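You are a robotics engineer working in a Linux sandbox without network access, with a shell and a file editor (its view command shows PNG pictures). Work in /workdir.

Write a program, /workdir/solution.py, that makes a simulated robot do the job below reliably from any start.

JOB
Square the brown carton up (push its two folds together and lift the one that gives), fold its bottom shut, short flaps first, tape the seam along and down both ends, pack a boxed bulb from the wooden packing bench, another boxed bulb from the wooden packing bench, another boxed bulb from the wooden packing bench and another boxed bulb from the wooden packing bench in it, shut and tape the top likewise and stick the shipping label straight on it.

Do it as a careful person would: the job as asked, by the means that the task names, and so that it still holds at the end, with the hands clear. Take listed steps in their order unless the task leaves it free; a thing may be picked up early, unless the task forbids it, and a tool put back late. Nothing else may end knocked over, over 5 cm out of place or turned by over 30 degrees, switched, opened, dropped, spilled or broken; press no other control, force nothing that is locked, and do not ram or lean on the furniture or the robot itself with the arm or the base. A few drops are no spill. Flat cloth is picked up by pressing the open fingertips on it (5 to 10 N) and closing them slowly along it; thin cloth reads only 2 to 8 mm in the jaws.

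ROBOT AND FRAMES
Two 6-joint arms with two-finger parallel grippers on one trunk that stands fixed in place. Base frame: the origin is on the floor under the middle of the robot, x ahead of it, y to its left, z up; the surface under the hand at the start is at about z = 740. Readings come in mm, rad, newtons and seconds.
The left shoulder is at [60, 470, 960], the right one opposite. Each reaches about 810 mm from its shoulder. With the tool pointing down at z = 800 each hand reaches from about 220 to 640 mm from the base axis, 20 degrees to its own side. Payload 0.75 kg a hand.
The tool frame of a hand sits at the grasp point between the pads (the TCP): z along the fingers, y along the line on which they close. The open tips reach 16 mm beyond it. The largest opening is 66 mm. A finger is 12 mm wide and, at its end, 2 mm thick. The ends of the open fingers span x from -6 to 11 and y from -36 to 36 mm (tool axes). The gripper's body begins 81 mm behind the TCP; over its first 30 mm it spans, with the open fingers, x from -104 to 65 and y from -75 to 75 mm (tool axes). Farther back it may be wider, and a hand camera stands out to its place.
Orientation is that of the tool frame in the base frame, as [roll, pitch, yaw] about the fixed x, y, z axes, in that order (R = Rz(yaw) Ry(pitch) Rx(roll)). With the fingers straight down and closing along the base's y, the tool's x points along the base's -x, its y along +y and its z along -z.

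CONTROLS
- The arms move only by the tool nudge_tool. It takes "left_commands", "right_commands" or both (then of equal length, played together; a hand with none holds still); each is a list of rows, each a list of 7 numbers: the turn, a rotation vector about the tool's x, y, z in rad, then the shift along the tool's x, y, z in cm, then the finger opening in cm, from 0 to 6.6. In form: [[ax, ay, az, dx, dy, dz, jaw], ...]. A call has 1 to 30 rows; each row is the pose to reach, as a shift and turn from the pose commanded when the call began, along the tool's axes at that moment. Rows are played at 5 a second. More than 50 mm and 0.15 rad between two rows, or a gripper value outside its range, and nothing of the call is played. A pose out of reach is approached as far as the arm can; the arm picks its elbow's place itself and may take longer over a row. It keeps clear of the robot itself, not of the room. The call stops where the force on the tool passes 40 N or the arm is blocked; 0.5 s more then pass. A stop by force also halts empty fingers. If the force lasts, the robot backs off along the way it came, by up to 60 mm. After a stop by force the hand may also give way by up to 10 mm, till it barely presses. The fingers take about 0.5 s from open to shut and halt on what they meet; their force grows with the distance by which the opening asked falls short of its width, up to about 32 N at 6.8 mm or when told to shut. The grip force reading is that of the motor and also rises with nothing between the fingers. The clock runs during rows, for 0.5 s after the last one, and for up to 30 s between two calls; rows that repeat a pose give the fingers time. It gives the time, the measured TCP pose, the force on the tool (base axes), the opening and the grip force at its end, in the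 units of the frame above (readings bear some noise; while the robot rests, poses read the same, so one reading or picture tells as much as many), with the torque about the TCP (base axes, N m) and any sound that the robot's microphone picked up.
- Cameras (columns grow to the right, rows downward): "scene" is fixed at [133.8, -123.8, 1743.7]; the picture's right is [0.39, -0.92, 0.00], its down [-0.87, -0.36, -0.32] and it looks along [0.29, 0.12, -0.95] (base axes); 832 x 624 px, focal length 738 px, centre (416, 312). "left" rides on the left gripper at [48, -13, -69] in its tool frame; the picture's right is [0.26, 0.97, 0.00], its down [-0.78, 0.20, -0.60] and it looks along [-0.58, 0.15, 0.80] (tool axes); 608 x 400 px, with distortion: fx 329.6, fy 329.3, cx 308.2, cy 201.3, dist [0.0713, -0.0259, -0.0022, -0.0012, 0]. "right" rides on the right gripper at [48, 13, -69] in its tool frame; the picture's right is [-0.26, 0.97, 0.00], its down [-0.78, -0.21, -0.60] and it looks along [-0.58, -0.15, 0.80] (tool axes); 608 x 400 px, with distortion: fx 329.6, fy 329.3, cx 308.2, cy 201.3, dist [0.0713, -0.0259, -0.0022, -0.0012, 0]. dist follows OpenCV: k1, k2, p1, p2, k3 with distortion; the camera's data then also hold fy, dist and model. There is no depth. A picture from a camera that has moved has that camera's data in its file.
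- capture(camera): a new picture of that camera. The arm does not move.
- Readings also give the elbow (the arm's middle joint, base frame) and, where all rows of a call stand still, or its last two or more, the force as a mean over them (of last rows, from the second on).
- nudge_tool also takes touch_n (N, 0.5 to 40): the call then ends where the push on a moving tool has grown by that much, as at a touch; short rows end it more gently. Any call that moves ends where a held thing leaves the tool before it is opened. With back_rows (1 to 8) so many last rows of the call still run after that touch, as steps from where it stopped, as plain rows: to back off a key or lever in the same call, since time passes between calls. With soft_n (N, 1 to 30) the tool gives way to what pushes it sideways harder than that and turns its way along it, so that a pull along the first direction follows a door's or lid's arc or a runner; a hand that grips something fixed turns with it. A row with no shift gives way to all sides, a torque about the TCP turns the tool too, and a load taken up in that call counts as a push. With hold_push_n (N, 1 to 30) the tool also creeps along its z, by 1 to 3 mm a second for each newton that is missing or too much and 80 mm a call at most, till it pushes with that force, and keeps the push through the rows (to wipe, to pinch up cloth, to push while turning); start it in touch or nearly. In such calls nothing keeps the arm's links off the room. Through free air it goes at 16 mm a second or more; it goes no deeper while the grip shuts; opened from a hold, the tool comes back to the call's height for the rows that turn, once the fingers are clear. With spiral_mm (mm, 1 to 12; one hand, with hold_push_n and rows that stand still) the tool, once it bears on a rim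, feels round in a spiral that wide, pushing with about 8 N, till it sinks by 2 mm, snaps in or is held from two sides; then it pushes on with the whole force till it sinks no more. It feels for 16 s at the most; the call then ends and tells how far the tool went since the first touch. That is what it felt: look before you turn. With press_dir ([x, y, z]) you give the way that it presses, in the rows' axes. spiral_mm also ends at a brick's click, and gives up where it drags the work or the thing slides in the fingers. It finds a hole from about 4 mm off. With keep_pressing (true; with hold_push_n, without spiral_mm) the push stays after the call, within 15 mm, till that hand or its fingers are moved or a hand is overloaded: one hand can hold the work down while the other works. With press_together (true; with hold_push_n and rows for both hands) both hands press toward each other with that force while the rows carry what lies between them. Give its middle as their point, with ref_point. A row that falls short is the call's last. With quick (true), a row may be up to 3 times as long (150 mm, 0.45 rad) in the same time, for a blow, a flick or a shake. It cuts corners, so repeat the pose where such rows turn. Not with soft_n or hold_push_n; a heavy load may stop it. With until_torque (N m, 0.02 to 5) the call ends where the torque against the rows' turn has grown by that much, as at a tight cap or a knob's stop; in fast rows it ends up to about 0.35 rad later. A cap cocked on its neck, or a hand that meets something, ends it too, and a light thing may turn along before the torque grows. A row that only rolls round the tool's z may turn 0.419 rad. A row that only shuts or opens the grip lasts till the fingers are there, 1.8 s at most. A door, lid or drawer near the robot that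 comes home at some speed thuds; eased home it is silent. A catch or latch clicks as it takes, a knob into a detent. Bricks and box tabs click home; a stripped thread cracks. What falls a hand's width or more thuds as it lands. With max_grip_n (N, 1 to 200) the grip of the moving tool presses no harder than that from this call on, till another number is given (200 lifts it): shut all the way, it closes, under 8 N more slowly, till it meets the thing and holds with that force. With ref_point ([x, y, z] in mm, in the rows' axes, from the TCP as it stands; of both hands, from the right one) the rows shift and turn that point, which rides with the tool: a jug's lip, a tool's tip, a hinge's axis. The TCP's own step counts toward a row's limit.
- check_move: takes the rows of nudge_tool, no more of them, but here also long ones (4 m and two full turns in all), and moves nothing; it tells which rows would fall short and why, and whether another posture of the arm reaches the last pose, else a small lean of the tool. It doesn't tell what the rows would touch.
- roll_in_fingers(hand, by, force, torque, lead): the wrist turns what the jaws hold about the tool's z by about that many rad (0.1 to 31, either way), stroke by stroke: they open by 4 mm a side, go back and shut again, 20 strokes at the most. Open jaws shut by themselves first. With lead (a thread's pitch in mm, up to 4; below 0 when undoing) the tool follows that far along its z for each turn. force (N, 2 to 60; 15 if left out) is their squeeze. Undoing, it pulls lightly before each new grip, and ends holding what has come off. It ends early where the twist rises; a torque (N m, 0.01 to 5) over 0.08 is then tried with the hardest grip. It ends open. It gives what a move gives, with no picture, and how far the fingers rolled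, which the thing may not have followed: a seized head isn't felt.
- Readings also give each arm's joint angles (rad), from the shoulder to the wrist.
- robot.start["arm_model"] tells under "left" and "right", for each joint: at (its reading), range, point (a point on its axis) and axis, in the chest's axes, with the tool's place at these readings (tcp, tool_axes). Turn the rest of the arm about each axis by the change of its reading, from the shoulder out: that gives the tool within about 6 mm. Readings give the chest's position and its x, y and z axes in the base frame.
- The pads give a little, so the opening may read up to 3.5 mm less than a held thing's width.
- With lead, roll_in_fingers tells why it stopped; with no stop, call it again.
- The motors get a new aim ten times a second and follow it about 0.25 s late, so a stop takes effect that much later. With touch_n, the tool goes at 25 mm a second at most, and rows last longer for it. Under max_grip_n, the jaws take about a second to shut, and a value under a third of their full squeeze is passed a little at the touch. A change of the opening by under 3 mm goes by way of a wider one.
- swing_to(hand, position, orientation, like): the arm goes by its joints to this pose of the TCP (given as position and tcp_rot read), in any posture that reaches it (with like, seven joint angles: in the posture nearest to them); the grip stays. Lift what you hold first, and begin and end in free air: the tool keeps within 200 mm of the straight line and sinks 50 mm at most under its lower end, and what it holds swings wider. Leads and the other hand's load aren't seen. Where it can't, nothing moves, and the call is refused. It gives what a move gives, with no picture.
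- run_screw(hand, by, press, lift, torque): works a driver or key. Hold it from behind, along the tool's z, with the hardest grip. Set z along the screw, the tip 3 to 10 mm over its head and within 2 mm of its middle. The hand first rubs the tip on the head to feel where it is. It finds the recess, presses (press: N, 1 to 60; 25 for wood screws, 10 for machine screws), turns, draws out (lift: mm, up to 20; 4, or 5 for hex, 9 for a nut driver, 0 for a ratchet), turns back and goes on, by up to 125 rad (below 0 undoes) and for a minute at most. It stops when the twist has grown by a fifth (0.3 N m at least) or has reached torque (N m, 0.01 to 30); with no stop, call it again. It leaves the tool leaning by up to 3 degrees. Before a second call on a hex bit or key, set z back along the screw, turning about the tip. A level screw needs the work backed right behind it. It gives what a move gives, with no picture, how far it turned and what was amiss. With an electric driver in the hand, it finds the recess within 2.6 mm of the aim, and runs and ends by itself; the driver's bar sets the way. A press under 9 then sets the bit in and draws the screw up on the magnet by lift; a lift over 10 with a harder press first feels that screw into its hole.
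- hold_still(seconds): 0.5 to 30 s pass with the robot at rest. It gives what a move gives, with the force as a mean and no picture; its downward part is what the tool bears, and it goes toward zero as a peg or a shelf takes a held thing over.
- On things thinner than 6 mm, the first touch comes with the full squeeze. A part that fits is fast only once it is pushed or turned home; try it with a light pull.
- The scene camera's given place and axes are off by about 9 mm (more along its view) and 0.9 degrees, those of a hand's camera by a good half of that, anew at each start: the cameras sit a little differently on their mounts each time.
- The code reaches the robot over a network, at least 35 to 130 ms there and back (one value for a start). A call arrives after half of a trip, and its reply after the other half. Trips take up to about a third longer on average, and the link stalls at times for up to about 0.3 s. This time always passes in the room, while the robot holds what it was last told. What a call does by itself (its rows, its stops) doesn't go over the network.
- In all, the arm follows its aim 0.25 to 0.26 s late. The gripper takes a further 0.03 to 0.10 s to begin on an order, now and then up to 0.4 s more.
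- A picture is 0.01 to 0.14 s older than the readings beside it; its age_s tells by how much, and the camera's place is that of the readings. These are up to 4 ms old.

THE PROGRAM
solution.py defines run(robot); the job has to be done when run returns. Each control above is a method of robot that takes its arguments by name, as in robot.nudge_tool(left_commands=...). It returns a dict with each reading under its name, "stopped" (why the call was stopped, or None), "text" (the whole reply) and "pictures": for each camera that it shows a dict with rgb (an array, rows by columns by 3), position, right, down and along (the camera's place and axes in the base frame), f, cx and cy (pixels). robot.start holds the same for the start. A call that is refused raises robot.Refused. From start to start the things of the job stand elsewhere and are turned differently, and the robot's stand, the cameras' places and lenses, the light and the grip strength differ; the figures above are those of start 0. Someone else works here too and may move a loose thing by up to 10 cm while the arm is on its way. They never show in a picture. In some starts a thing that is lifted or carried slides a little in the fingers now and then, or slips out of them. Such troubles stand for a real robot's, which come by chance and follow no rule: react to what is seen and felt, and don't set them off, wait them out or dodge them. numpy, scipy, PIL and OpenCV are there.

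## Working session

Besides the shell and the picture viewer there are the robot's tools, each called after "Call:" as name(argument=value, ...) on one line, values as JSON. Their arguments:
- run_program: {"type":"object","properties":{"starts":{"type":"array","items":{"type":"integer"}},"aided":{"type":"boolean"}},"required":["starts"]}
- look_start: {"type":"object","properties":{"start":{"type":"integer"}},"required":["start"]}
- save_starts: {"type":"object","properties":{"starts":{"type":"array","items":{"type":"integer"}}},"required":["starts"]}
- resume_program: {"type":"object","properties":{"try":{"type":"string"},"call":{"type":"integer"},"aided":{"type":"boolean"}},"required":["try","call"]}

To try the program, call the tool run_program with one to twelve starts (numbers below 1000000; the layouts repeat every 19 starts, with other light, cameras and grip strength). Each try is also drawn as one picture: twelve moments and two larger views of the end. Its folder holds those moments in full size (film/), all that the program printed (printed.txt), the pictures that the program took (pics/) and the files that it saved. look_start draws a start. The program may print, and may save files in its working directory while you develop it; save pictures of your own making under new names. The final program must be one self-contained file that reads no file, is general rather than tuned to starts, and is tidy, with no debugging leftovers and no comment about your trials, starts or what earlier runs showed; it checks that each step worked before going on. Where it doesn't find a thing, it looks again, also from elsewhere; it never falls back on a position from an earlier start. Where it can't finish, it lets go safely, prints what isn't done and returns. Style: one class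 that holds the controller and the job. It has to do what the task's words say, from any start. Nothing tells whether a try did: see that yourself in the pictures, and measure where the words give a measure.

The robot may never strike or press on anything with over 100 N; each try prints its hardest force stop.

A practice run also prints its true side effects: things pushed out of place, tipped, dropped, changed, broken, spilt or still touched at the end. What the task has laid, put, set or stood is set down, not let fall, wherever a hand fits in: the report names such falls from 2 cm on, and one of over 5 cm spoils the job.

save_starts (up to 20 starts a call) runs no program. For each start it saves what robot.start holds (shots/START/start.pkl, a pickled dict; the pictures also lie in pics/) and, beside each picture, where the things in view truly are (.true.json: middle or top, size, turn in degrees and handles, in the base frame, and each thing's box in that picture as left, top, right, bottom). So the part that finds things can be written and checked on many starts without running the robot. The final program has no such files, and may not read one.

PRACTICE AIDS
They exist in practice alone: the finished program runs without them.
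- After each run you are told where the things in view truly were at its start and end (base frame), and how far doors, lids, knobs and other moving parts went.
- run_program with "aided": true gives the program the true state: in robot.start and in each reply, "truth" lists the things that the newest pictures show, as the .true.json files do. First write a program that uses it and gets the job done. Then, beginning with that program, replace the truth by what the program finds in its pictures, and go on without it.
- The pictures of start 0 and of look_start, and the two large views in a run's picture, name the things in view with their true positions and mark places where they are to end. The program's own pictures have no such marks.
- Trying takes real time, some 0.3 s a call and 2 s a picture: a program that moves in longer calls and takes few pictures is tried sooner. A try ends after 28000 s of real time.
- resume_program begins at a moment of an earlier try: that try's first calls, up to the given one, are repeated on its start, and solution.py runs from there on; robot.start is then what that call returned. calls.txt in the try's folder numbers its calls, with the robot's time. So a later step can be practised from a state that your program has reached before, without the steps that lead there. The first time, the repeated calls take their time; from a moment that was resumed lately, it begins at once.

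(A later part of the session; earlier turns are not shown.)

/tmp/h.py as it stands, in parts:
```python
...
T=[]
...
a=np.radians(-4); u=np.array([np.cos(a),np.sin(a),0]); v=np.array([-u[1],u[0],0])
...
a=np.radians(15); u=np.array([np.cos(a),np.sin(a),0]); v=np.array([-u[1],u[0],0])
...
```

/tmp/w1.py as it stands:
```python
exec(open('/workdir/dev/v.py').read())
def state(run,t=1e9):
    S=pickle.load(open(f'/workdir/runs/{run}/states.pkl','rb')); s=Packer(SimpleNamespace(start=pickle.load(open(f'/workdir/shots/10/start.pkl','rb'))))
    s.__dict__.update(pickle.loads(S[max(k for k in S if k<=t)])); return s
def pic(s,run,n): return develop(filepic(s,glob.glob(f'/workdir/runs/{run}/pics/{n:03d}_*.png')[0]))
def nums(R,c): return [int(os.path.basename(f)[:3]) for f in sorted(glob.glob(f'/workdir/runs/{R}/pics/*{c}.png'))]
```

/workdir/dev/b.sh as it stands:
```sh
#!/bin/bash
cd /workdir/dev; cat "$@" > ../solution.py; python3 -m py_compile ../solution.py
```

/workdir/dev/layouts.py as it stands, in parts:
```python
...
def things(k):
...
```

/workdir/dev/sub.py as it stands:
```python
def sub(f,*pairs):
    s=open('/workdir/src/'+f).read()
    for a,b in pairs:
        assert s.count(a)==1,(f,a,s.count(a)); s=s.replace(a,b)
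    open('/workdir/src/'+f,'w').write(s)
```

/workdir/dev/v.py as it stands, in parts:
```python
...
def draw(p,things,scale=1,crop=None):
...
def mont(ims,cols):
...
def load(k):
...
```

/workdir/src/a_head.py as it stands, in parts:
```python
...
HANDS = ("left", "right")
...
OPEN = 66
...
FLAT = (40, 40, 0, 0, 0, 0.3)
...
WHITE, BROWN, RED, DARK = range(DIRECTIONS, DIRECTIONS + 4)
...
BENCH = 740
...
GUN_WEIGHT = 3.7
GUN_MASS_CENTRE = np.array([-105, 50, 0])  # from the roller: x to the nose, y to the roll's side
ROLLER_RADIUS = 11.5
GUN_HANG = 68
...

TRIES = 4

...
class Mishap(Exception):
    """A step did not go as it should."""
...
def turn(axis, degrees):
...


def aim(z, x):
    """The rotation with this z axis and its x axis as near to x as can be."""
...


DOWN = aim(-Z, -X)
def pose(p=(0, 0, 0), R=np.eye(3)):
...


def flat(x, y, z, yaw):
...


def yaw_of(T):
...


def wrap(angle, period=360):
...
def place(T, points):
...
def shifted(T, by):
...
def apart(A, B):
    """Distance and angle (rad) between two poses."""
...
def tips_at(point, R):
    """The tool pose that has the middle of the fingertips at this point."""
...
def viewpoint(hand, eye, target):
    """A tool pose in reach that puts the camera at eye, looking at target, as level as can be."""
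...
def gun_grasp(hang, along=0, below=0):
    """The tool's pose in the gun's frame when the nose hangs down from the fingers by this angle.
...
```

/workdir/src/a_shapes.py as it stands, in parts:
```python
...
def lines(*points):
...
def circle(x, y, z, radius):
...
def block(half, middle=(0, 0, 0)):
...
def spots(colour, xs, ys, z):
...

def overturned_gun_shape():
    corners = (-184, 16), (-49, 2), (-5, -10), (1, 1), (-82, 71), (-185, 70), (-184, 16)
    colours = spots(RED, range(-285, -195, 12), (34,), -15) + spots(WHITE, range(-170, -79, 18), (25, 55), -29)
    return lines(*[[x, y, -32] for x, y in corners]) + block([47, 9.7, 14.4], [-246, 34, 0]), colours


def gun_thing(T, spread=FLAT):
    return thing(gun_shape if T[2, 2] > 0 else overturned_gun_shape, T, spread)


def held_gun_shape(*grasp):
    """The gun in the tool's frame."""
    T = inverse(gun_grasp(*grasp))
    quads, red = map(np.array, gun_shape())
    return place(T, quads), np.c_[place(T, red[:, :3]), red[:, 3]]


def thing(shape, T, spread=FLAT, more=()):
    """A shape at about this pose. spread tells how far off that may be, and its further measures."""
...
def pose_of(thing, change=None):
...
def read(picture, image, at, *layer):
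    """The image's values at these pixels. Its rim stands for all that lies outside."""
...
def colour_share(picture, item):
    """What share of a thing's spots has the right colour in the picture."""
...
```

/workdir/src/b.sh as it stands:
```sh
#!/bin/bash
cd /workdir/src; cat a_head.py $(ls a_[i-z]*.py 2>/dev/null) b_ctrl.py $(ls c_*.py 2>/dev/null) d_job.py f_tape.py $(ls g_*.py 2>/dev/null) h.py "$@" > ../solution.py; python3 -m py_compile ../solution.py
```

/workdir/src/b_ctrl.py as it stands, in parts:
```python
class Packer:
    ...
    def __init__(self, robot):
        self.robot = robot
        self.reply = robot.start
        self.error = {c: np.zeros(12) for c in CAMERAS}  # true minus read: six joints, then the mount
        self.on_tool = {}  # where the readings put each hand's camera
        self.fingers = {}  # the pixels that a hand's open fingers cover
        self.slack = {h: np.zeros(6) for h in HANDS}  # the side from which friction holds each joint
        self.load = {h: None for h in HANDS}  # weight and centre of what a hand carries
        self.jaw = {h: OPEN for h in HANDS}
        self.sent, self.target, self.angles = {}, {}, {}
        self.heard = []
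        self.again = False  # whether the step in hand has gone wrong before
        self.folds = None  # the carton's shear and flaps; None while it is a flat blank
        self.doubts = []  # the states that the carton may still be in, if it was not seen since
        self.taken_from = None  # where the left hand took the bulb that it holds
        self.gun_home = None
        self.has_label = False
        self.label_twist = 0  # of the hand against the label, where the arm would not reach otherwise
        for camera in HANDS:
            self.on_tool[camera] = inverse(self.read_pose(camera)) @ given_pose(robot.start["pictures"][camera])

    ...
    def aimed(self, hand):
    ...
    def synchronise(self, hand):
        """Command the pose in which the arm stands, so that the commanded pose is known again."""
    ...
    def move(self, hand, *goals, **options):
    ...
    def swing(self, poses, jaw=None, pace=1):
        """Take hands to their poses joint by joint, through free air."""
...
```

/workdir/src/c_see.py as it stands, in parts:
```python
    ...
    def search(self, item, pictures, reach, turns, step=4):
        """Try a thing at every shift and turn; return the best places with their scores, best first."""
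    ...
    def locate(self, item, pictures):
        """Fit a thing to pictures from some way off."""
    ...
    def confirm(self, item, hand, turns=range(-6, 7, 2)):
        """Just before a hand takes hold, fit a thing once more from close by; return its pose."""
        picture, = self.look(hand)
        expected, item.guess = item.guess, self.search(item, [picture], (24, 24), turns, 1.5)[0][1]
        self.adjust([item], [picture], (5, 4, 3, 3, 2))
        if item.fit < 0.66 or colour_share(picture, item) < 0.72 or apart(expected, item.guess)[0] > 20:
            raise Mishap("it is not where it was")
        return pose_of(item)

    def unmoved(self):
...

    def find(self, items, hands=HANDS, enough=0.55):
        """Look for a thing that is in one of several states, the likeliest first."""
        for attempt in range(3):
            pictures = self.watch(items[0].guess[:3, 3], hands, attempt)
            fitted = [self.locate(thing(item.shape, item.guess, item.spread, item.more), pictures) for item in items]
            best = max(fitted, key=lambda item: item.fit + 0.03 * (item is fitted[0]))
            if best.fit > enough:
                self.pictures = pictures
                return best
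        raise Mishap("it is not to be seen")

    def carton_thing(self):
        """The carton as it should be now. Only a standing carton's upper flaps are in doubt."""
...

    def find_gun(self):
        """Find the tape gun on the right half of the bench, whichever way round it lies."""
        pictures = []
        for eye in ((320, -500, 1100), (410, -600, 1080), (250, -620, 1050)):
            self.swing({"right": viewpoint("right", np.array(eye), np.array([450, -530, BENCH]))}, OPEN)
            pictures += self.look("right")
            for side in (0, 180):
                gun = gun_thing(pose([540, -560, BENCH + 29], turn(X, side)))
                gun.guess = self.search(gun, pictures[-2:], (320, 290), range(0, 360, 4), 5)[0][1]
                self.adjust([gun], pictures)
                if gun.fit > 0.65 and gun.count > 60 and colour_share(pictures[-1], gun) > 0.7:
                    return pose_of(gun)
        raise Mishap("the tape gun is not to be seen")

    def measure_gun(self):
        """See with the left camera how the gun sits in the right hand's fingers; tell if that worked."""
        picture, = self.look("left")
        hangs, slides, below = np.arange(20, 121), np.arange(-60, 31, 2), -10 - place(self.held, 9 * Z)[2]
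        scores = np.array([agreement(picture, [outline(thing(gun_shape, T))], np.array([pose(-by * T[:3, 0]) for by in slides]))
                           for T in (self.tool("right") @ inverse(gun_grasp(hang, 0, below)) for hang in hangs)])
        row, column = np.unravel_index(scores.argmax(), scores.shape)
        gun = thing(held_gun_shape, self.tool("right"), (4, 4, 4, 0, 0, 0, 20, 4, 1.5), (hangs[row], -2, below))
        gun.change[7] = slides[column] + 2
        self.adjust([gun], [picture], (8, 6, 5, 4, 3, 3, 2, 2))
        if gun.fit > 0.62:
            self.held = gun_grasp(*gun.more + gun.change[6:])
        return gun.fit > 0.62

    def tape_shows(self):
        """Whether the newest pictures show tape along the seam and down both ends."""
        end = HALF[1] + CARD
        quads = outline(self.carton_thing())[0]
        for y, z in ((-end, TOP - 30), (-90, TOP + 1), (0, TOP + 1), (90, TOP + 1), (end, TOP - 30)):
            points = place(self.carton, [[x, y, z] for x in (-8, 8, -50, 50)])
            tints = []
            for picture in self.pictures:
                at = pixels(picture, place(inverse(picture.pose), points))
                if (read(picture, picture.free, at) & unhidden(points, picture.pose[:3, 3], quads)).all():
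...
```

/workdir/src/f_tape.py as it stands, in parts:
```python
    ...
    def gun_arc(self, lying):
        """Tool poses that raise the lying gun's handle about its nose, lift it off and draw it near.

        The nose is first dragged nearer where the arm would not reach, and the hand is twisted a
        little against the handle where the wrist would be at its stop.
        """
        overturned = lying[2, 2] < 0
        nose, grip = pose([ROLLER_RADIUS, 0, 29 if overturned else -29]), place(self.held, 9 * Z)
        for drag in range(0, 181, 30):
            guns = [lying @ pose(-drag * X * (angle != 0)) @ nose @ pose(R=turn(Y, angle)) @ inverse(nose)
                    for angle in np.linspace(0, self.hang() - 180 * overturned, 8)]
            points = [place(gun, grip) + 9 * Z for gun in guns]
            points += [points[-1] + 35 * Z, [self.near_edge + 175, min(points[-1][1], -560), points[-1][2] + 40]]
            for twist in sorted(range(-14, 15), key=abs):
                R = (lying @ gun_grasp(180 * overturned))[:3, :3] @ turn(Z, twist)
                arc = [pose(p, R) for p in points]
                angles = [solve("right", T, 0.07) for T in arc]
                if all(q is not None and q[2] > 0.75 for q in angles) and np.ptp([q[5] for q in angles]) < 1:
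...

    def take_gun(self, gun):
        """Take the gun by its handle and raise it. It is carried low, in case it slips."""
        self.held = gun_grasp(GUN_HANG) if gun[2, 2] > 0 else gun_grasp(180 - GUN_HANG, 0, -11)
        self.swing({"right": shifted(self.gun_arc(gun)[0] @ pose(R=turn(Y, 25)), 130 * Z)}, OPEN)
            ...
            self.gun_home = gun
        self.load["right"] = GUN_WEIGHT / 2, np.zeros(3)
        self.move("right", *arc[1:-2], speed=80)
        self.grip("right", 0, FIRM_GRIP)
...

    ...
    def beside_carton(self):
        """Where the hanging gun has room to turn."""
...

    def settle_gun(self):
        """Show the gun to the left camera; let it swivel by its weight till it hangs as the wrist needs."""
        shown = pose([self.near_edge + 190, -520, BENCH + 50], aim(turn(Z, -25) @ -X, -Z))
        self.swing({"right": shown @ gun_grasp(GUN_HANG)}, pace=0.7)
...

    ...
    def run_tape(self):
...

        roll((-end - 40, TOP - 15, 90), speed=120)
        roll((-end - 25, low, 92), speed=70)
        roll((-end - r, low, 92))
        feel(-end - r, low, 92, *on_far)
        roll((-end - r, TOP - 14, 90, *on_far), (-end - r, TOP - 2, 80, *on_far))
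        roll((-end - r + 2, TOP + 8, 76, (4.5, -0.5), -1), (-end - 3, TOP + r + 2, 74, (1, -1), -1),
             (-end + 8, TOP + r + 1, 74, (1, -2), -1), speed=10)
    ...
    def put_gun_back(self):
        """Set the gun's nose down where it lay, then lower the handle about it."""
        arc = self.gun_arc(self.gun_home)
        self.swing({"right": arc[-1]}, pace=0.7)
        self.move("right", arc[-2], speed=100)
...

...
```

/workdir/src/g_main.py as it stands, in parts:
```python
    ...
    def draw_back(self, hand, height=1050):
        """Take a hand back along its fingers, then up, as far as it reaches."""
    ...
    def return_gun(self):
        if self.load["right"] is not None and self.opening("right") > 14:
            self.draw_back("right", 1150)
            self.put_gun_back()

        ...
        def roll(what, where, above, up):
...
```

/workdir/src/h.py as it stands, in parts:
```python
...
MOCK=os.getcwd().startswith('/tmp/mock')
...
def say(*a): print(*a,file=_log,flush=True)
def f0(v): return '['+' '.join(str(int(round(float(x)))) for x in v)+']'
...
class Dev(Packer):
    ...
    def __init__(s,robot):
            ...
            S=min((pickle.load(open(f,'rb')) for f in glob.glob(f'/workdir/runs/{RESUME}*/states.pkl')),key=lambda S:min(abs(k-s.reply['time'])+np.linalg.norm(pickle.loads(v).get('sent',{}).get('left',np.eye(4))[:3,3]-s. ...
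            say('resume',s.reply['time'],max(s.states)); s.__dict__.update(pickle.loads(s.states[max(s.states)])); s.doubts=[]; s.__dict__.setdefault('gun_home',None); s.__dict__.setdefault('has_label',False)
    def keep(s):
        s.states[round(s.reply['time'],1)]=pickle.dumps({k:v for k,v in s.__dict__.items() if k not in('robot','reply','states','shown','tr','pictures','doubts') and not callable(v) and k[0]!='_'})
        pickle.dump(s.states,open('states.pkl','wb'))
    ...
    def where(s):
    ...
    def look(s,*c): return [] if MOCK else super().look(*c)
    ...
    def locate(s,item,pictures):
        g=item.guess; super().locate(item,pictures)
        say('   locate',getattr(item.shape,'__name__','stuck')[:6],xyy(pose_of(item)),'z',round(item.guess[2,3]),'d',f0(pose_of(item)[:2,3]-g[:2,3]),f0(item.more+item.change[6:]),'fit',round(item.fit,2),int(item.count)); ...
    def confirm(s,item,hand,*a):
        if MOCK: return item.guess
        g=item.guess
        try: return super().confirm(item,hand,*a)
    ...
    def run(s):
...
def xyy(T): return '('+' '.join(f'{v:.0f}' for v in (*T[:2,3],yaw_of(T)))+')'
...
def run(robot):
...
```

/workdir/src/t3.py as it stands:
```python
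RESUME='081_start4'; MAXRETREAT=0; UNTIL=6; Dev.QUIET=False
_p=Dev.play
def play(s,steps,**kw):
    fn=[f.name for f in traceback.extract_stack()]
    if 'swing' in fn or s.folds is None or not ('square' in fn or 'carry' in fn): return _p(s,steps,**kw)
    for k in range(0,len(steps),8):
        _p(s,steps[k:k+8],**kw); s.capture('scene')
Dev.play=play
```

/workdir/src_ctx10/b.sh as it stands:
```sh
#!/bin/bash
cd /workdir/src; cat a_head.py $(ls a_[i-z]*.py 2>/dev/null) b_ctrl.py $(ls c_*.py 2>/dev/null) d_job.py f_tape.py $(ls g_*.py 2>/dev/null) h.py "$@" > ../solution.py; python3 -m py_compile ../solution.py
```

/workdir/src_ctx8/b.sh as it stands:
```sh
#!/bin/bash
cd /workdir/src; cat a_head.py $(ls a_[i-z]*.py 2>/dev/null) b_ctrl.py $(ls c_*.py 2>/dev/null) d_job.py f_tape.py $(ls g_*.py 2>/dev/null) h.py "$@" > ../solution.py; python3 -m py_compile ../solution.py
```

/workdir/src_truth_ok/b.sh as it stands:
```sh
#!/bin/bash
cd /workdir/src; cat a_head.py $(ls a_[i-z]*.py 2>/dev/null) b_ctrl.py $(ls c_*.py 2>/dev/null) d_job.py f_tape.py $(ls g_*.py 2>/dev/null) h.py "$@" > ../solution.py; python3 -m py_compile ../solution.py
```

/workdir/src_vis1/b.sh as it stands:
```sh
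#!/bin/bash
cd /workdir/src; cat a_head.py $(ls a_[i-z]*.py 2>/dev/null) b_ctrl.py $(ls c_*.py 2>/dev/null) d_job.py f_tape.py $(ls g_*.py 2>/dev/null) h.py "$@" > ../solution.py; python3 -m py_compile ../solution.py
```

View /tmp/m.png

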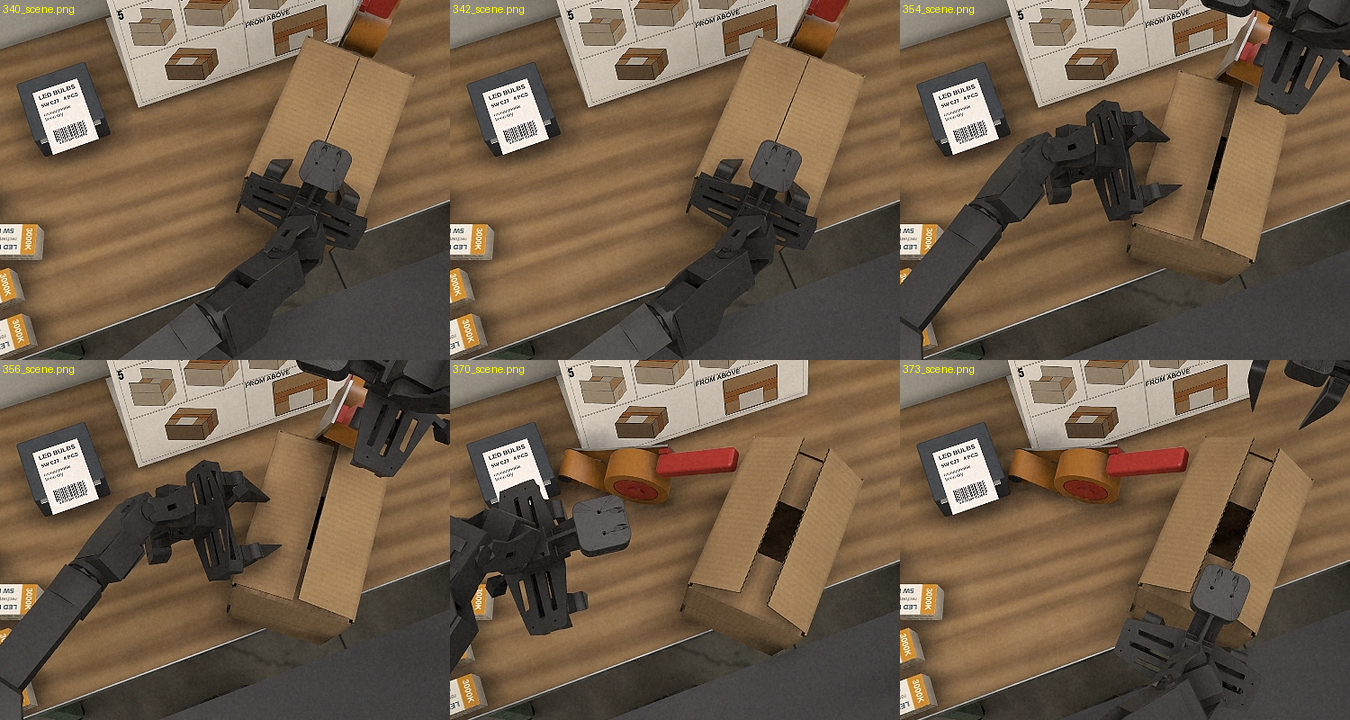

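```bash
cd /workdir/src; cat > /tmp/e.py <<'E'
exec(open('/workdir/dev/sub.py').read())
sub('c_see.py',("""        expected, item.guess = item.guess, self.search(item, [picture], (24, 24), turns, 1.5)[0][1]
        self.adjust([item], [picture], (5, 4, 3, 3, 2))
        if item.fit < 0.66 or colour_share(picture, item) < 0.72 or apart(expected, item.guess)[0] > 20:
            raise Mishap("it is not where it was")
        return pose_of(item)
""","""        fitted = [thing(item.shape, self.search(item, [picture], (far, far), turns, 1.5)[0][1], item.spread) for far in (6, 15, 27)]
        for each in fitted:
            self.adjust([each], [picture], (5, 4, 3, 3, 2))
        best = max(fitted, key=lambda each: each.fit - apart(item.guess, each.guess)[0] / 400)
        if best.fit < 0.66 or colour_share(picture, best) < 0.72 or apart(item.guess, best.guess)[0] > 20:
            raise Mishap("it is not where it was")
        return pose_of(best)
"""),
("np.arange(-60, 31, 2)","np.arange(-76, 31, 2)"),
("""            self.held = gun_grasp(*gun.more + gun.change[6:])
        return gun.fit > 0.62
""","""            self.held = gun_grasp(*gun.more + gun.change[6:])
            self.handle_seen = self.see_handle()
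        return gun.fit > 0.62

    def see_handle(self):
        return self.look("right")[0].layers[RED] > 0

    def gun_has_slid(self):
        \"\"\"Whether the right camera shows the gun's handle elsewhere than when it was measured.\"\"\"
        now, then = self.see_handle(), self.handle_seen
        return then is None or (now & then).sum() < 0.7 * (now | then).sum()
"""))
sub('b_ctrl.py',("""        self.gun_home = None
""","""        self.gun_home = None
        self.handle_seen = None  # the pixels that the held gun's handle covers in the right camera
"""))
sub('f_tape.py',("""[points[-1] + 35 * Z, [self.near_edge + 175, min(points[-1][1], -560), points[-1][2] + 40]]""","""[points[-1] + 28 * Z, [self.near_edge + 175, min(points[-1][1], -560), points[-1][2] + 30]]"""),
("""    def settle_gun(self):""","""    def settle_gun(self, room=0):"""),
("""-520, BENCH + 50], aim(turn""","""-520, BENCH + 50 + room], aim(turn"""),
("""        self.load["right"] = GUN_WEIGHT / 2, np.zeros(3)
        self.move("right", *arc[1:-2], speed=80)""","""        self.load["right"], self.handle_seen = (GUN_WEIGHT / 2, np.zeros(3)), None
        self.move("right", *arc[1:-2], speed=80)"""),
("""        roll((-end - 25, low, 92), speed=70)
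""","""        roll((-end - 25, low, 92), speed=70)
        if self.gun_has_slid():
            self.move("right", shifted(self.beside_carton() @ self.held, 70 * Z), speed=120)
            raise Mishap("the tape gun has slid in the fingers")
"""),
("""        arc = self.gun_arc(self.gun_home)
        self.swing""","""        if self.gun_has_slid():
            self.settle_gun(70)
        arc = self.gun_arc(self.gun_home)
        self.swing"""))
sub('g_main.py',("""            self.draw_back("right", 1150)
""","""            if np.linalg.norm((self.aimed("right") - self.carton)[:2, 3]) < 300:
                self.draw_back("right", 1150)
"""))
sub('h.py',("""        g=item.guess
        try: return super().confirm(item,hand,*a)
        finally: say('   confirm',item.shape.__name__[:5],xyy(pose_of(item)),'d',(pose_of(item)-g)[:2,3].round(1),round(wrap(yaw_of(pose_of(item))-yaw_of(g)),1),'fit',round(item.fit,2),int(item.count),'tint',round(colour_share(s._pic,item),2))
    def adjust(s,things,*a,**k): super().adjust(things,*a,**k); s._fit=things[0].fit; s._pic=a[0][0]
""","""        g=item.guess; s._all=[]
        try: return super().confirm(item,hand,*a)
        finally:
            item=max(s._all,key=lambda e:e.fit-apart(g,e.guess)[0]/400)
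            say('   confirm',item.shape.__name__[:5],xyy(pose_of(item)),'d',(pose_of(item)-g)[:2,3].round(1),round(wrap(yaw_of(pose_of(item))-yaw_of(g)),1),'fit',round(item.fit,2),int(item.count),'tint',round(colour_share(s._pic,item),2),f0([e.fit*100 for e in s._all]))
    def adjust(s,things,*a,**k): super().adjust(things,*a,**k); s._fit=things[0].fit; s._pic=a[0][0]; s._all=getattr(s,'_all',[])[-2:]+[things[0]]
    def see_handle(s): s._seen=np.ones(1,bool) if MOCK else super().see_handle(); return s._seen
    def gun_has_slid(s):
        if MOCK: return False
        r=super().gun_has_slid(); a,b=s._seen,s.handle_seen
        if b is not None: say('   handle',s.where(),round((a&b).sum()/max((a|b).sum(),1),2),a.sum(),b.sum())
        return r
"""),("s.__dict__.setdefault('has_label',False)","s.__dict__.setdefault('has_label',False); s.__dict__.setdefault('handle_seen',None)"),
("'pictures','doubts')","'pictures','doubts','handle_seen')"))
E
python3 /tmp/e.py; ./b.sh t1.py; cat ../dev/allk.sh; ../dev/allk.sh 10 2 9 4 2>&1 | tail -40
```

```text
#!/bin/bash
cd /workdir/src; for k in ${@:-$(seq 0 18)}; do echo "K=$k $(K=$k python3 ../dev/mock.py 10 2>&1 | grep -v "^==\|spread_flaps\|put_gun_back.*gun low\|tape shows\|press_down.*hands\|mock done\|take_label.*feeder\|press:.*hands\|stick_label.*hands\|left carton [5-9]" | sed 's/  ! //; s/bulb[0-3]/b/g; s/left /L/g; s/right /R/g' | grep -v "[a-z] \([6-9]\|10\)$" | cut -c1-110 | head -9 | tr '\n' '|')"; done
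K=10 take_gun:1307 gun low 15|carry:1162 Lplat 3|take_gun:1307 gun low 15|
K=2 square:1124 Lb 5; Lb 5|take_gun:1307 gun low 15|take_gun:1307 gun low 15|
K=9 take_gun:1307 gun low 15|take_gun:1307 gun low 15|
K=4 take_gun:1307 gun low 15|carry:1162 Lplat 3|take_gun:1307 gun low 15|
```

```bash
cd /workdir; cat > /tmp/t9.py <<'E'
exec(open('/tmp/w1.py').read())
def standing_gun_shape():
    plate = (-184, 16), (-49, 2), (-5, -10), (1, 1), (-82, 71), (-185, 70), (-184, 16)
    sides = circle(-104.5, 60.7, 24.3, 54.3) + circle(-104.5, 60.7, -25, 54.3) + lines(*[[x, y, -30] for x, y in plate])
    red = [(x, y, 0, RED) for x in range(-285, -195, 12) for y in (24, 44)]
    return sides + block([47, 9.7, 14.4], [-246, 34, 0]) + block([8, 8, 25]), red
R='085_start2'; s=state(R)
P=[]; ims=[]
for n in (354,357,360):
    P.append(pic(s,R,n))
    for th,h in ((112,150),(39,11.5),(263,11.5)):
        gun = thing(standing_gun_shape,pose([540, -560, BENCH + h], turn(X, 90)@turn(Z,-90-th)),(40,40,0,0,0,.3))
        gun.guess = s.search(gun, P[-2:], (320, 290), range(0, 360, 4), 5)[0][1]
        s.adjust([gun], P)
        print(n,th,round(gun.fit,2),gun.count,round(colour_share(P[-1],gun),2),place(pose_of(gun),[-142,51,0]).round(),round(yaw_of(pose_of(gun)@pose(R=turn(Z,90+th)@turn(X,-90)))))
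        if th==112: ims.append(draw(P[-1],[gun]))
mont(ims,3)
E
time python3 /tmp/t9.py
```

```text
354 112 0.5 232.0 1.0 [ 359. -479.  790.] 172
354 39 0.43 240.0 0.0 [ 412. -543.  830.] -7
354 263 0.48 248.0 0.0 [ 411. -491.  785.] 168
357 112 0.4 412.0 1.0 [ 360. -479.  790.] 172
357 39 0.47 340.0 0.0 [ 344. -478.  830.] 172
357 263 0.42 360.0 0.33 [ 317. -479.  785.] -4
360 112 0.36 622.0 1.0 [ 344. -475.  790.] 180
360 39 0.33 530.0 0.0 [ 518. -406.  830.] 44
360 263 0.33 626.0 1.0 [ 359. -475.  785.] -3
real	0m52.244s
user	0m52.023s
sys	0m0.117s
```

View /tmp/m.png

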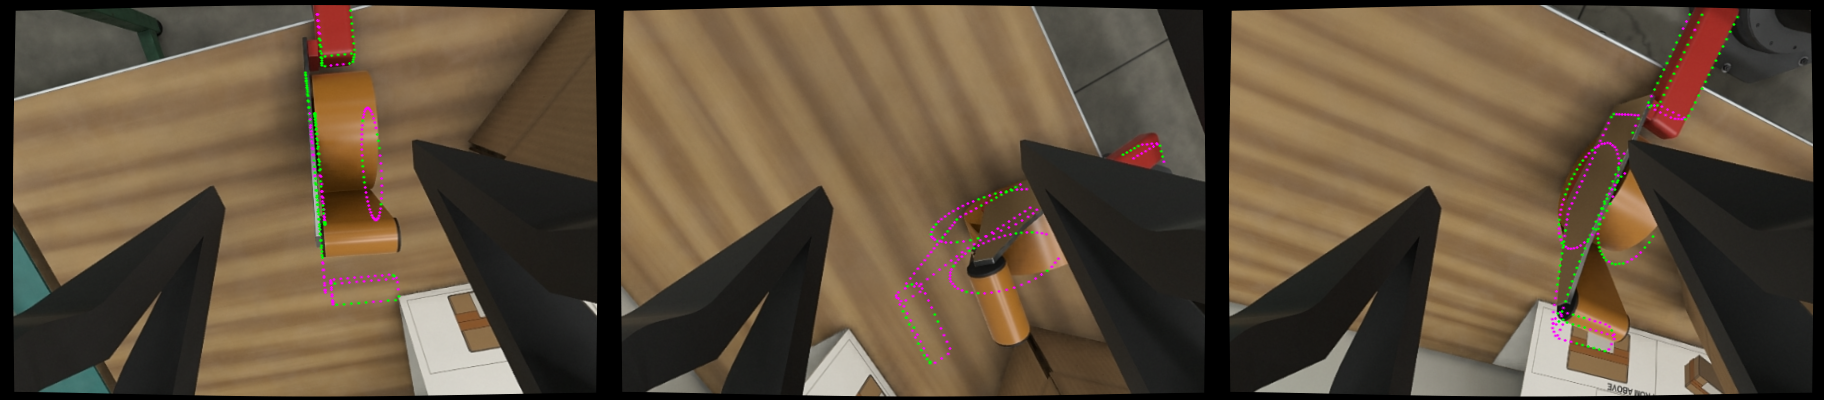

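```bash
cd /workdir/src; cat > /tmp/e.py <<'E'
exec(open('/workdir/dev/sub.py').read())
s=open('a_shapes.py').read()
a=s.index('def overturned_gun_shape'); b=s.index('def held_gun_shape')
s=s[:a]+'''def overturned_gun_shape():
    colours = spots(RED, range(-285, -195, 12), (34,), -15) + spots(WHITE, range(-170, -79, 18), (25, 55), -29)
    return lines(*GUN_PLATE) + block([47, 9.7, 14.4], [-246, 34, 0]), colours


def standing_gun_shape():
    roll = circle(-104.5, 60.7, 24.3, 54.3) + block([8, 8, 25])
    return roll + overturned_gun_shape()[0], spots(RED, range(-285, -195, 12), (24, 44), 0)


def gun_thing(T, spread=FLAT):
    return thing((standing_gun_shape, gun_shape, overturned_gun_shape)[round(T[2, 2])], T, spread)


'''+s[b:]
open('a_shapes.py','w').write(s)
sub('a_head.py',("ROLLER_RADIUS =","""GUN_PLATE = [(x, y, -32) for x, y in ((-184, 16), (-49, 2), (-5, -10), (1, 1), (-82, 71), (-185, 70), (-184, 16))]
GUN_ON_EDGE = (158, 150), (231, 11.5), (7, 11.5)  # the ways in which it can stand: its turn, the roller's height
ROLLER_RADIUS ="""),("TRIES = 4","TRIES = 5"))
s=open('c_see.py').read()
a=s.index('    def find_gun'); b=s.index('    def measure_gun')
s=s[:a]+'''    def find_gun(self):
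        """Find the tape gun on the right half of the bench, lying on either face or else standing on edge."""
        def best(height, R):
            gun = gun_thing(pose([540, -560, BENCH + height], R))
            gun.guess = self.search(gun, pictures[-2:], (320, 290), range(0, 360, 4), 5)[0][1]
            self.adjust([gun], pictures)
            gun.tint = colour_share(pictures[-1], gun)
            return gun

        pictures = []
        for eye in GUN_VIEWS:
            self.swing({"right": viewpoint("right", np.array(eye), np.array([450, -530, BENCH]))}, OPEN)
            pictures += self.look("right")
            for side in (0, 180):
                gun = best(29, turn(X, side))
                if gun.fit > 0.65 and gun.count > 60 and gun.tint > 0.7:
                    return pose_of(gun)
        pictures.reverse()
        gun = max((best(height, turn(X, 90) @ turn(Z, angle)) for angle, height in GUN_ON_EDGE), key=lambda gun: gun.fit + gun.tint)
        if gun.fit < 0.3 or gun.tint < 0.8:
            raise Mishap("the tape gun is not to be seen")
        return pose_of(gun)

'''+s[b:]
s=s.replace("GUN_VIEWS","((320, -500, 1100), (410, -600, 1080), (250, -620, 1050))")
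open('c_see.py','w').write(s)
sub('f_tape.py',("""    def take_gun(self, gun):
        \"\"\"Take the gun by its handle and raise it. It is carried low, in case it slips.\"\"\"
""","""    def tip_gun_over(self, gun):
        \"\"\"Push a gun that stands on edge over onto its plate.\"\"\"
        def beside(by, up):
            return tips_at([*place(gun, [-115, 60, by])[:2], BENCH + up], DOWN)

        self.swing({"right": beside(50, 260)}, 0)
        self.move("right", beside(50, 95), beside(-40, 95), beside(-40, 260), speed=60)

    def take_gun(self, gun):
        \"\"\"Take the gun by its handle and raise it. It is carried low, in case it slips.\"\"\"
        if abs(gun[2, 2]) < 0.5:
            self.tip_gun_over(gun)
            raise Mishap("the tape gun stood on edge")
"""))
E
python3 /tmp/e.py; echo "RESUME='085_start2'; UNTIL=10; MAXRETREAT=5" > t3.py; ./b.sh t3.py; cat ../dev/call.sh; grep -n "^== \|t554" ../runs/085_start2/log.txt | tail -3; awk '$2>553 && $2<585' ../runs/085_start2/calls.txt | tr '\n' ';'
```

```text
#!/bin/bash
# call.sh NNN_startK step -> call number at which that step begins
cd /workdir/runs/$1; t=$(grep -E "^== $2 " log.txt | tail -1 | awk '{print $NF}'); awk -v t=$t '$2<=t+0.05 && $4!="capture"{n=$0} END{print n}' calls.txt
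53:== 9 fold the bottom shut 449.9
58:== 10 tape the bottom 492.6
69:t554.3 take_gun:1295 r [429 -611 1011] e[2 -2 3] F[0 0 0] j0.0
258 554.3 s nudge_tool;259 555.1 s swing_to;260 555.9 s swing_to;261 557.1 s nudge_tool;262 557.9 s nudge_tool;263 558.7 s swing_to;264 559.9 s nudge_tool;265 561.0 s nudge_tool;266 567.8 s nudge_tool;267 569.1 s nudge_tool;268 572.9 s nudge_tool;269 573.9 s hold_still;270 574.0 s capture;271 574.2 s capture;272 574.4 s capture;273 584.5 s nudge_tool;
```

```bash
cd /workdir/src; cat > t3.py <<'E'
RESUME='085_start2'; UNTIL=10; MAXRETREAT=5
def go(s):
    for h in HANDS: s.synchronise(h)
    s.gun_home=flat(648,-672,769,-15); s.doubts=[s.carton_thing()]; s.run()
E
./b.sh t3.py
```

```text
(no output)
```

Call:
resume_program(try="085_start2", call=266, aided=true)

```text
start 2: the program ran to its end; ended at 735 s after 108 calls; force stops 0; side effects: none; picture: runs/086_start2/film.png
truly, at the start (base frame, mm): brown carton middle [418.0, -231.0, 742.0], turned -100.0 degrees; boxed bulb middle [461.0, 110.0, 764.0], turned 14.0 degrees; brown carton inside top [369.0, -222.0, 823.0], turned -100.0 degrees; boxed bulb middle [470.0, 24.0, 764.0], turned -4.0 degrees; boxed bulb middle [340.0, 5.0, 764.0], turned 12.0 degrees; boxed bulb middle [347.0, 136.0, 764.0], turned 22.0 degrees; shipping label middle [609.0, 80.0, 815.0], turned -104.0 degrees; brown carton left bottom flap middle [334.0, -175.0, 748.0], turned to 0.0 degrees (shut 90.0, open 0.0); brown carton front bottom flap middle [323.0, -214.0, 742.0], turned to 0.0 degrees (shut 90.0, open 0.0); brown carton left wall middle [425.0, -192.0, 748.0], turned to 2.0 degrees (shut 90.0, open 0.0); brown carton back bottom flap middle [294.0, -371.0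, 751.0], turned to 0.0 degrees (shut 90.0, open 0.0); brown carton left top flap middle [516.0, -209.0, 748.0], turned to 0.0 degrees (shut 90.0, open 0.0); brown carton front top flap middle [513.0, -249.0, 742.0], turned to 0.0 degrees (shut 90.0, open 0.0); brown carton back wall middle [389.0, -389.0, 751.0], turned to 178.0 degrees (shut 90.0, open 0.0); label feeder middle [634.0, 73.0, 777.0], turned -104.0 degrees; brown carton back top flap middle [484.0, -406.0, 751.0], turned to 0.0 degrees (shut 90.0, open 0.0)
truly, at the end (base frame, mm): brown carton middle [328.0, -265.0, 876.0], turned -44.0 degrees; boxed bulb middle [291.0, 290.0, 764.0], turned 91.0 degrees; brown carton inside top [385.0, -206.0, 926.0], turned -44.0 degrees; boxed bulb middle [362.0, 290.0, 764.0], turned 91.0 degrees; boxed bulb middle [436.0, 289.0, 764.0], turned -90.0 degrees; boxed bulb middle [510.0, 291.0, 764.0], turned 91.0 degrees; shipping label middle [609.0, 80.0, 815.0], turned -104.0 degrees; brown carton front bottom flap middle [350.0, -243.0, 958.0], turned to 49.9 degrees (shut 90.0, open 0.0); brown carton left bottom flap middle [327.0, -150.0, 930.0], turned to 87.1 degrees (shut 90.0, open 0.0); brown carton right bottom flap middle [444.0, -262.0, 930.0], turned to 87.1 degrees (shut 90.0, open 0.0); brown carton back bottom flap middle [420.0, -169.0, 958.0], turned to 49.8 degrees (shut 90.0, open 0.0); brown carton left wall middle [298.0, -121.0, 876.0], turned to 89.9 degrees (shut 90.0, open 0.0); brown carton front top flap middle [329.0, -264.0, 780.0], turned to 1.5 degrees (shut 90.0, open 0.0); brown carton right wall middle [473.0, -290.0, 876.0], turned to 89.9 degrees (shut 90.0, open 0.0); red tape gun middle [328.0, -479.0, 782.0], turned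 -9.0 degrees; brown carton back wall middle [442.0, -147.0, 876.0], turned to 90.1 degrees (shut 90.0, open 0.0)
truly, parts that move: brown carton left bottom flap turns from 90 (shut) to 0 (open) degrees: 0 at the start, 0 to 95.8 on the way, 87.1 at the end; brown carton front bottom flap turns from 90 (shut) to 0 (open) degrees: 0 at the start, 0 to 90.3 on the way, 49.9 at the end; brown carton left wall turns from 90 (shut) to 0 (open) degrees: 2 at the start, 2 to 132 on the way, 89.9 at the end; brown carton back bottom flap turns from 90 (shut) to 0 (open) degrees: 0 at the start, 0 to 90.3 on the way, 49.8 at the end; brown carton left top flap turns from 90 (shut) to 0 (open) degrees: 0 at the start, 0 to 0 on the way, 0 at the end; brown carton front top flap turns from 90 (shut) to 0 (open) degrees: 0 at the start, -1.9 to 7.6 on the way, 1.5 at the end; brown carton back wall turns from 90 (shut) to 0 (open) degrees: 178 at the start, 48 to 178 on the way, 90.1 at the end; brown carton back top flap turns from 90 (shut) to 0 (open) degrees: 0 at the start, -1.5 to 3.7 on the way, -1 at the end
Trying to tape the bottom: it is not to be seen
Trying to tape the bottom: it is not to be seen
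Trying to tape the bottom: the carton is not where it was
Trying to tape the bottom: it is not to be seen
Trying to tape the bottom: it is not to be seen
ABORT SystemError('too many retreats')
```

```bash
cd /workdir; cut -c1-200 runs/086*/log.txt | head -70
```

```text
resume 567.8 492.6
== 10 tape the bottom 569.4
   T: bbf=50 btf=-1 carton[328 -265 876]y-44t90 fbf=50 ftf=2 label[609 80 815]y-104t0 lbf=87 ltf=0 lw=90
   T: rbf=87
   locate carton (337 -77 -9) z 876 d [-37 -61] [-2 0 50 76 84 91] fit 0.43 1453
   locate carton (337 -77 -9) z 876 d [-37 -61] [-2 0 49 76 83 91] fit 0.43 1458
   locate carton (333 -69 -7) z 876 d [-41 -53] [1 0 32 72 68 66] fit 0.44 1432
   locate carton (333 -72 -7) z 876 d [-41 -55] [0 0 32 72 70 66] fit 0.42 1446
   locate carton (338 -72 -10) z 876 d [-36 -55] [0 0 49 46 73 67] fit 0.39 1303
   locate carton (338 -72 -10) z 876 d [-36 -56] [0 0 49 46 91 85] fit 0.39 1264
RETREAT <run_path>.Mishap: it is not to be seen ['see_carton:1600', 'find_carton:879', 'find:1790', 'find:867']
   locate carton (337 -77 -9) z 876 d [-37 -61] [-2 0 50 76 84 91] fit 0.42 1448
   locate carton (337 -77 -9) z 876 d [-37 -61] [-2 0 48 76 84 76] fit 0.41 1509
   locate carton (333 -69 -7) z 876 d [-41 -53] [0 0 56 73 83 65] fit 0.4 1387
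   locate carton (333 -69 -7) z 876 d [-41 -53] [0 0 56 73 83 65] fit 0.4 1388
   locate carton (255 -137 -0) z 876 d [-120 -121] [0 0 63 63 82 86] fit 0.55 825
   locate carton (330 -73 -4) z 876 d [-45 -57] [1 0 17 15 75 62] fit 0.42 1363
RETREAT <run_path>.Mishap: it is not to be seen ['see_carton:1600', 'find_carton:879', 'find:1790', 'find:867']
   locate carton (337 -77 -9) z 876 d [-37 -61] [-2 0 49 76 83 90] fit 0.42 1458
   locate carton (338 -78 -9) z 876 d [-37 -61] [-2 0 49 76 83 75] fit 0.41 1505
   locate carton (333 -69 -6) z 876 d [-41 -52] [0 0 32 72 87 65] fit 0.42 1413
   locate carton (333 -69 -6) z 876 d [-41 -52] [0 0 32 72 87 65] fit 0.42 1411
   locate carton (255 -136 0) z 876 d [-120 -120] [-1 0 -1 63 85 89] fit 0.56 829
   locate carton (254 -137 -0) z 876 d [-120 -120] [0 0 40 62 82 87] fit 0.54 849
   hover likeliest:1814 56 [0 20] far 56 [0 20]
RETREAT <run_path>.Mishap: the carton is not where it was ['bring:1596', 'shift_carton:1186', 'carry:1171', 'unmoved:1810', 'unmoved:850']
   locate carton (255 -156 0) z 876 d [0 -20] [0 0 -1 66 70 72] fit 0.44 1482
   locate carton (255 -156 -0) z 876 d [0 -20] [-1 0 44 65 69 60] fit 0.46 1429
   locate carton (259 -127 -0) z 876 d [4 9] [-1 0 9 32 85 77] fit 0.43 1560
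   locate carton (259 -157 -0) z 876 d [5 -21] [-2 0 -1 71 91 87] fit 0.45 1559
   locate carton (259 -129 -0) z 876 d [4 7] [-1 0 -1 59 90 82] fit 0.43 1623
   locate carton (259 -139 -0) z 876 d [4 -3] [-1 0 -1 66 85 82] fit 0.46 1555
RETREAT <run_path>.Mishap: it is not to be seen ['see_carton:1600', 'find_carton:879', 'find:1790', 'find:867']
   T: rtf=0
   locate carton (255 -157 0) z 876 d [0 -21] [0 0 0 65 69 87] fit 0.47 1465
   locate carton (255 -157 0) z 876 d [0 -21] [-1 0 -1 65 70 71] fit 0.45 1485
   locate carton (259 -148 -0) z 876 d [4 -12] [-1 0 9 71 90 69] fit 0.48 1490
   locate carton (259 -147 0) z 876 d [5 -11] [-1 0 -1 76 91 69] fit 0.48 1579
   locate carton (259 -129 -0) z 876 d [4 7] [0 0 -1 53 87 87] fit 0.43 1620
   locate carton (259 -132 -0) z 876 d [4 4] [-2 0 -1 54 89 81] fit 0.43 1631
RETREAT <run_path>.Mishap: it is not to be seen ['see_carton:1600', 'find_carton:879', 'find:1790', 'find:867']
ABORT SystemError('too many retreats')
```

```bash
cd /workdir; python3 - <<'E'
import glob,re,collections
H=collections.defaultdict(list)
for f in glob.glob('runs/08[015]_*/log.txt'):
    step=None; grp=[]
    for l in list(open(f))+['']:
        m=re.match(r'\s+locate (\w+).*fit ([\d.]+) (\d+)',l)
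        if m: grp.append((float(m[2]),m[1])); continue
        if grp: H[(step,max(grp)[1])].append(max(grp)[0]); grp=[]
        if l.startswith('== '): step=l.split()[1]
for k in sorted(H,key=lambda k:int(k[0])): print(k,len(H[k]),sorted(H[k])[:4])
E
```

```text
('5', 'blank_') 15 [0.95, 0.97, 0.98, 0.98]
('5', 'carton') 15 [0.65, 0.69, 0.69, 0.7]
('6', 'carton') 18 [0.53, 0.53, 0.54, 0.55]
('7', 'carton') 14 [0.82, 0.82, 0.83, 0.84]
('8', 'carton') 16 [0.8, 0.82, 0.84, 0.84]
('9', 'carton') 14 [0.84, 0.85, 0.85, 0.85]
('10', 'carton') 40 [0.71, 0.72, 0.72, 0.73]
('11', 'carton') 23 [0.72, 0.73, 0.73, 0.74]
('12', 'carton') 14 [0.48, 0.76, 0.76, 0.8]
('14', 'carton') 8 [0.82, 0.86, 0.86, 0.88]
('15', 'carton') 8 [0.83, 0.86, 0.87, 0.87]
('16', 'carton') 8 [0.82, 0.84, 0.86, 0.87]
('17', 'carton') 9 [0.83, 0.84, 0.85, 0.86]
('18', 'carton') 8 [0.82, 0.83, 0.85, 0.85]
('19', 'carton') 8 [0.8, 0.85, 0.86, 0.86]
('20', 'carton') 8 [0.82, 0.82, 0.84, 0.85]
('21', 'carton') 9 [0.81, 0.84, 0.85, 0.86]
('22', 'carton') 21 [0.71, 0.71, 0.73, 0.73]
('24', 'carton') 7 [0.72, 0.72, 0.72, 0.72]
('24', 'label_') 5 [0.73, 0.73, 0.73, 1.0]
('24', 'stuck') 5 [1.0, 1.0, 1.0, 1.0]
```

```bash
cd /workdir/src; cat > /tmp/e.py <<'E'
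exec(open('/workdir/dev/sub.py').read())
sub('c_see.py',("""    def find(self, items, hands=HANDS, enough=0.55):
        \"\"\"Look for a thing that is in one of several states, the likeliest first.\"\"\"
""","""    def find(self, items, hands=HANDS):
        \"\"\"Look for a thing that is in one of several states, the likeliest first; later on, far and wide.\"\"\"
"""),
("""            fitted = [self.locate(thing(item.shape, item.guess, item.spread, item.more), pictures) for item in items]
""","""            guesses = [self.search(item, pictures, (180, 240), range(-88, 89, 4), 6)[0][1] if attempt == 1 else item.guess
                       for item in items]
            fitted = [self.locate(thing(item.shape, T, item.spread, item.more), pictures) for item, T in zip(items, guesses)]
"""),("if best.fit > enough:","if best.fit > 0.6:"))
E
python3 /tmp/e.py; ./b.sh t3.py
```

```text
(no output)
```

Call:
resume_program(try="085_start2", call=266, aided=true)

```text
start 2: the program ran to its end; ended at 968 s after 127 calls; force stops 0; side effects: none; picture: runs/087_start2/film.png
truly, at the start (base frame, mm): brown carton middle [418.0, -231.0, 742.0], turned -100.0 degrees; boxed bulb middle [461.0, 110.0, 764.0], turned 14.0 degrees; brown carton inside top [369.0, -222.0, 823.0], turned -100.0 degrees; boxed bulb middle [470.0, 24.0, 764.0], turned -4.0 degrees; boxed bulb middle [340.0, 5.0, 764.0], turned 12.0 degrees; boxed bulb middle [347.0, 136.0, 764.0], turned 22.0 degrees; shipping label middle [609.0, 80.0, 815.0], turned -104.0 degrees; brown carton left bottom flap middle [334.0, -175.0, 748.0], turned to 0.0 degrees (shut 90.0, open 0.0); brown carton front bottom flap middle [323.0, -214.0, 742.0], turned to 0.0 degrees (shut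 90.0, open 0.0); brown carton left wall middle [425.0, -192.0, 748.0], turned to 2.0 degrees (shut 90.0, open 0.0); brown carton back bottom flap middle [294.0, -371.0, 751.0], turned to 0.0 degrees (shut 90.0, open 0.0); brown carton left top flap middle [516.0, -209.0, 748.0], turned to 0.0 degrees (shut 90.0, open 0.0); brown carton front top flap middle [513.0, -249.0, 742.0], turned to 0.0 degrees (shut 90.0, open 0.0); brown carton back wall middle [389.0, -389.0, 751.0], turned to 178.0 degrees (shut 90.0, open 0.0); label feeder middle [634.0, 73.0, 777.0], turned -104.0 degrees; brown carton back top flap middle [484.0, -406.0, 751.0], turned to 0.0 degrees (shut 90.0, open 0.0)
truly, at the end (base frame, mm): brown carton middle [329.0, -260.0, 876.0], turned -42.0 degrees; boxed bulb middle [291.0, 290.0, 764.0], turned 91.0 degrees; brown carton inside top [384.0, -200.0, 926.0], turned -42.0 degrees; boxed bulb middle [362.0, 290.0, 764.0], turned 91.0 degrees; boxed bulb middle [436.0, 289.0, 764.0], turned -90.0 degrees; boxed bulb middle [510.0, 291.0, 764.0], turned 91.0 degrees; shipping label middle [609.0, 80.0, 815.0], turned -104.0 degrees; brown carton left bottom flap middle [324.0, -145.0, 930.0], turned to 87.1 degrees (shut 90.0, open 0.0); brown carton back bottom flap middle [418.0, -162.0, 958.0], turned to 49.8 degrees (shut 90.0, open 0.0); brown carton left wall middle [294.0, -117.0, 876.0], turned to 89.9 degrees (shut 90.0, open 0.0); red tape gun middle [352.0, -397.0, 786.0], turned 23.0 degrees; brown carton back wall middle [439.0, -139.0, 876.0], turned to 90.1 degrees (shut 90.0, open 0.0); brown carton front bottom flap middle [349.0, -237.0, 958.0], turned to 49.8 degrees (shut 90.0, open 0.0); brown carton left top flap middle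 [294.0, -117.0, 784.0], turned to 0.0 degrees (shut 90.0, open 0.0); brown carton back top flap middle [438.0, -139.0, 780.0], turned to 0.5 degrees (shut 90.0, open 0.0); brown carton right bottom flap middle [444.0, -254.0, 930.0], turned to 87.1 degrees (shut 90.0, open 0.0)
truly, parts that move: brown carton left bottom flap turns from 90 (shut) to 0 (open) degrees: 0 at the start, 0 to 87.1 on the way, 87.1 at the end; brown carton front bottom flap turns from 90 (shut) to 0 (open) degrees: 0 at the start, 0 to 49.9 on the way, 49.8 at the end; brown carton left wall turns from 90 (shut) to 0 (open) degrees: 2 at the start, 2 to 89.9 on the way, 89.9 at the end; brown carton back bottom flap turns from 90 (shut) to 0 (open) degrees: 0 at the start, 0 to 49.8 on the way, 49.8 at the end; brown carton left top flap turns from 90 (shut) to 0 (open) degrees: 0 at the start, 0 to 0 on the way, 0 at the end; brown carton front top flap turns from 90 (shut) to 0 (open) degrees: 0 at the start, -0.2 to 1.5 on the way, 0.1 at the end; brown carton back wall turns from 90 (shut) to 0 (open) degrees: 178 at the start, 90.1 to 178 on the way, 90.1 at the end; brown carton back top flap turns from 90 (shut) to 0 (open) degrees: 0 at the start, -1 to 1.5 on the way, 0.5 at the end
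Trying to tape the bottom: the tape gun is not to be seen
Trying to tape the bottom: the tape gun stood on edge
Trying to tape the bottom: the tape gun stood on edge
Trying to tape the bottom: the tape gun stood on edge
Trying to tape the bottom: the tape gun is not to be seen
ABORT SystemError('too many retreats')
```

```bash
cd /workdir; cut -c1-200 runs/087*/log.txt | head -70
```

```text
resume 567.8 492.6
== 10 tape the bottom 569.3
   T: bbf=50 carton[328 -265 876]y-44t90 fbf=50 ftf=2 label[609 80 815]y-104t0 lbf=87 lw=90 rbf=87 rtf=0
   locate carton (337 -76 -9) z 876 d [-37 -60] [-1 0 48 76 87 91] fit 0.41 1445
   locate carton (337 -77 -9) z 876 d [-37 -61] [-1 0 48 76 83 91] fit 0.42 1466
   T: ltf=0
   T: btf=-1
   locate carton (382 -205 46) z 876 d [2 -3] [0 0 48 48 87 87] fit 0.86 997
   locate carton (382 -205 46) z 876 d [2 -3] [0 0 48 48 86 87] fit 0.87 996
RETREAT <run_path>.Mishap: the tape gun is not to be seen ['tape:1478', 'fetch_gun:1363', 'find_gun:1822', 'find_gun:917']
   locate carton (382 -205 46) z 876 d [0 0] [0 0 48 48 90 88] fit 0.85 1309
   locate carton (383 -205 46) z 876 d [0 0] [0 0 48 48 90 87] fit 0.85 1308
   gun (490 -499 83) (460 -552 -9)
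RETREAT <run_path>.Mishap: the tape gun stood on edge ['tape:1478', 'fetch_gun:1363', 'take_gun:1321']
   T: carton[329 -265 876]y-44t90
   locate carton (382 -204 46) z 876 d [0 0] [0 0 48 48 90 88] fit 0.82 1309
   locate carton (382 -204 46) z 876 d [0 1] [0 0 48 48 90 89] fit 0.81 1316
   T: ftf=1
   gun (430 -354 -54) (481 -401 31)
RETREAT <run_path>.Mishap: the tape gun stood on edge ['tape:1478', 'fetch_gun:1363', 'take_gun:1321']
   T: carton[381 -327 876]y-43t90 ftf=0
   locate carton (435 -267 47) z 876 d [52 -62] [0 0 49 48 90 90] fit 0.83 1463
   locate carton (435 -267 47) z 876 d [53 -63] [0 0 49 48 86 90] fit 0.84 1450
   hover likeliest:1816 106 [0 0] far 106 [0 0]
   T: carton[328 -275 876]y-44t90
   locate carton (382 -216 46) z 876 d [-3 -1] [0 0 48 48 90 87] fit 0.88 1332
   locate carton (383 -217 46) z 876 d [-52 50] [0 0 48 48 90 87] fit 0.89 1335
   gun (504 -481 78) (466 -531 -13)
RETREAT <run_path>.Mishap: the tape gun stood on edge ['tape:1478', 'fetch_gun:1363', 'take_gun:1321']
   T: carton[329 -260 876]y-42t90
   locate carton (381 -198 48) z 876 d [-1 18] [0 0 48 48 89 87] fit 0.81 1314
   locate carton (381 -198 48) z 876 d [-1 18] [-1 0 48 48 90 87] fit 0.83 1306
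   T: btf=0
RETREAT <run_path>.Mishap: the tape gun is not to be seen ['tape:1478', 'fetch_gun:1363', 'find_gun:1822', 'find_gun:917']
ABORT SystemError('too many retreats')
```

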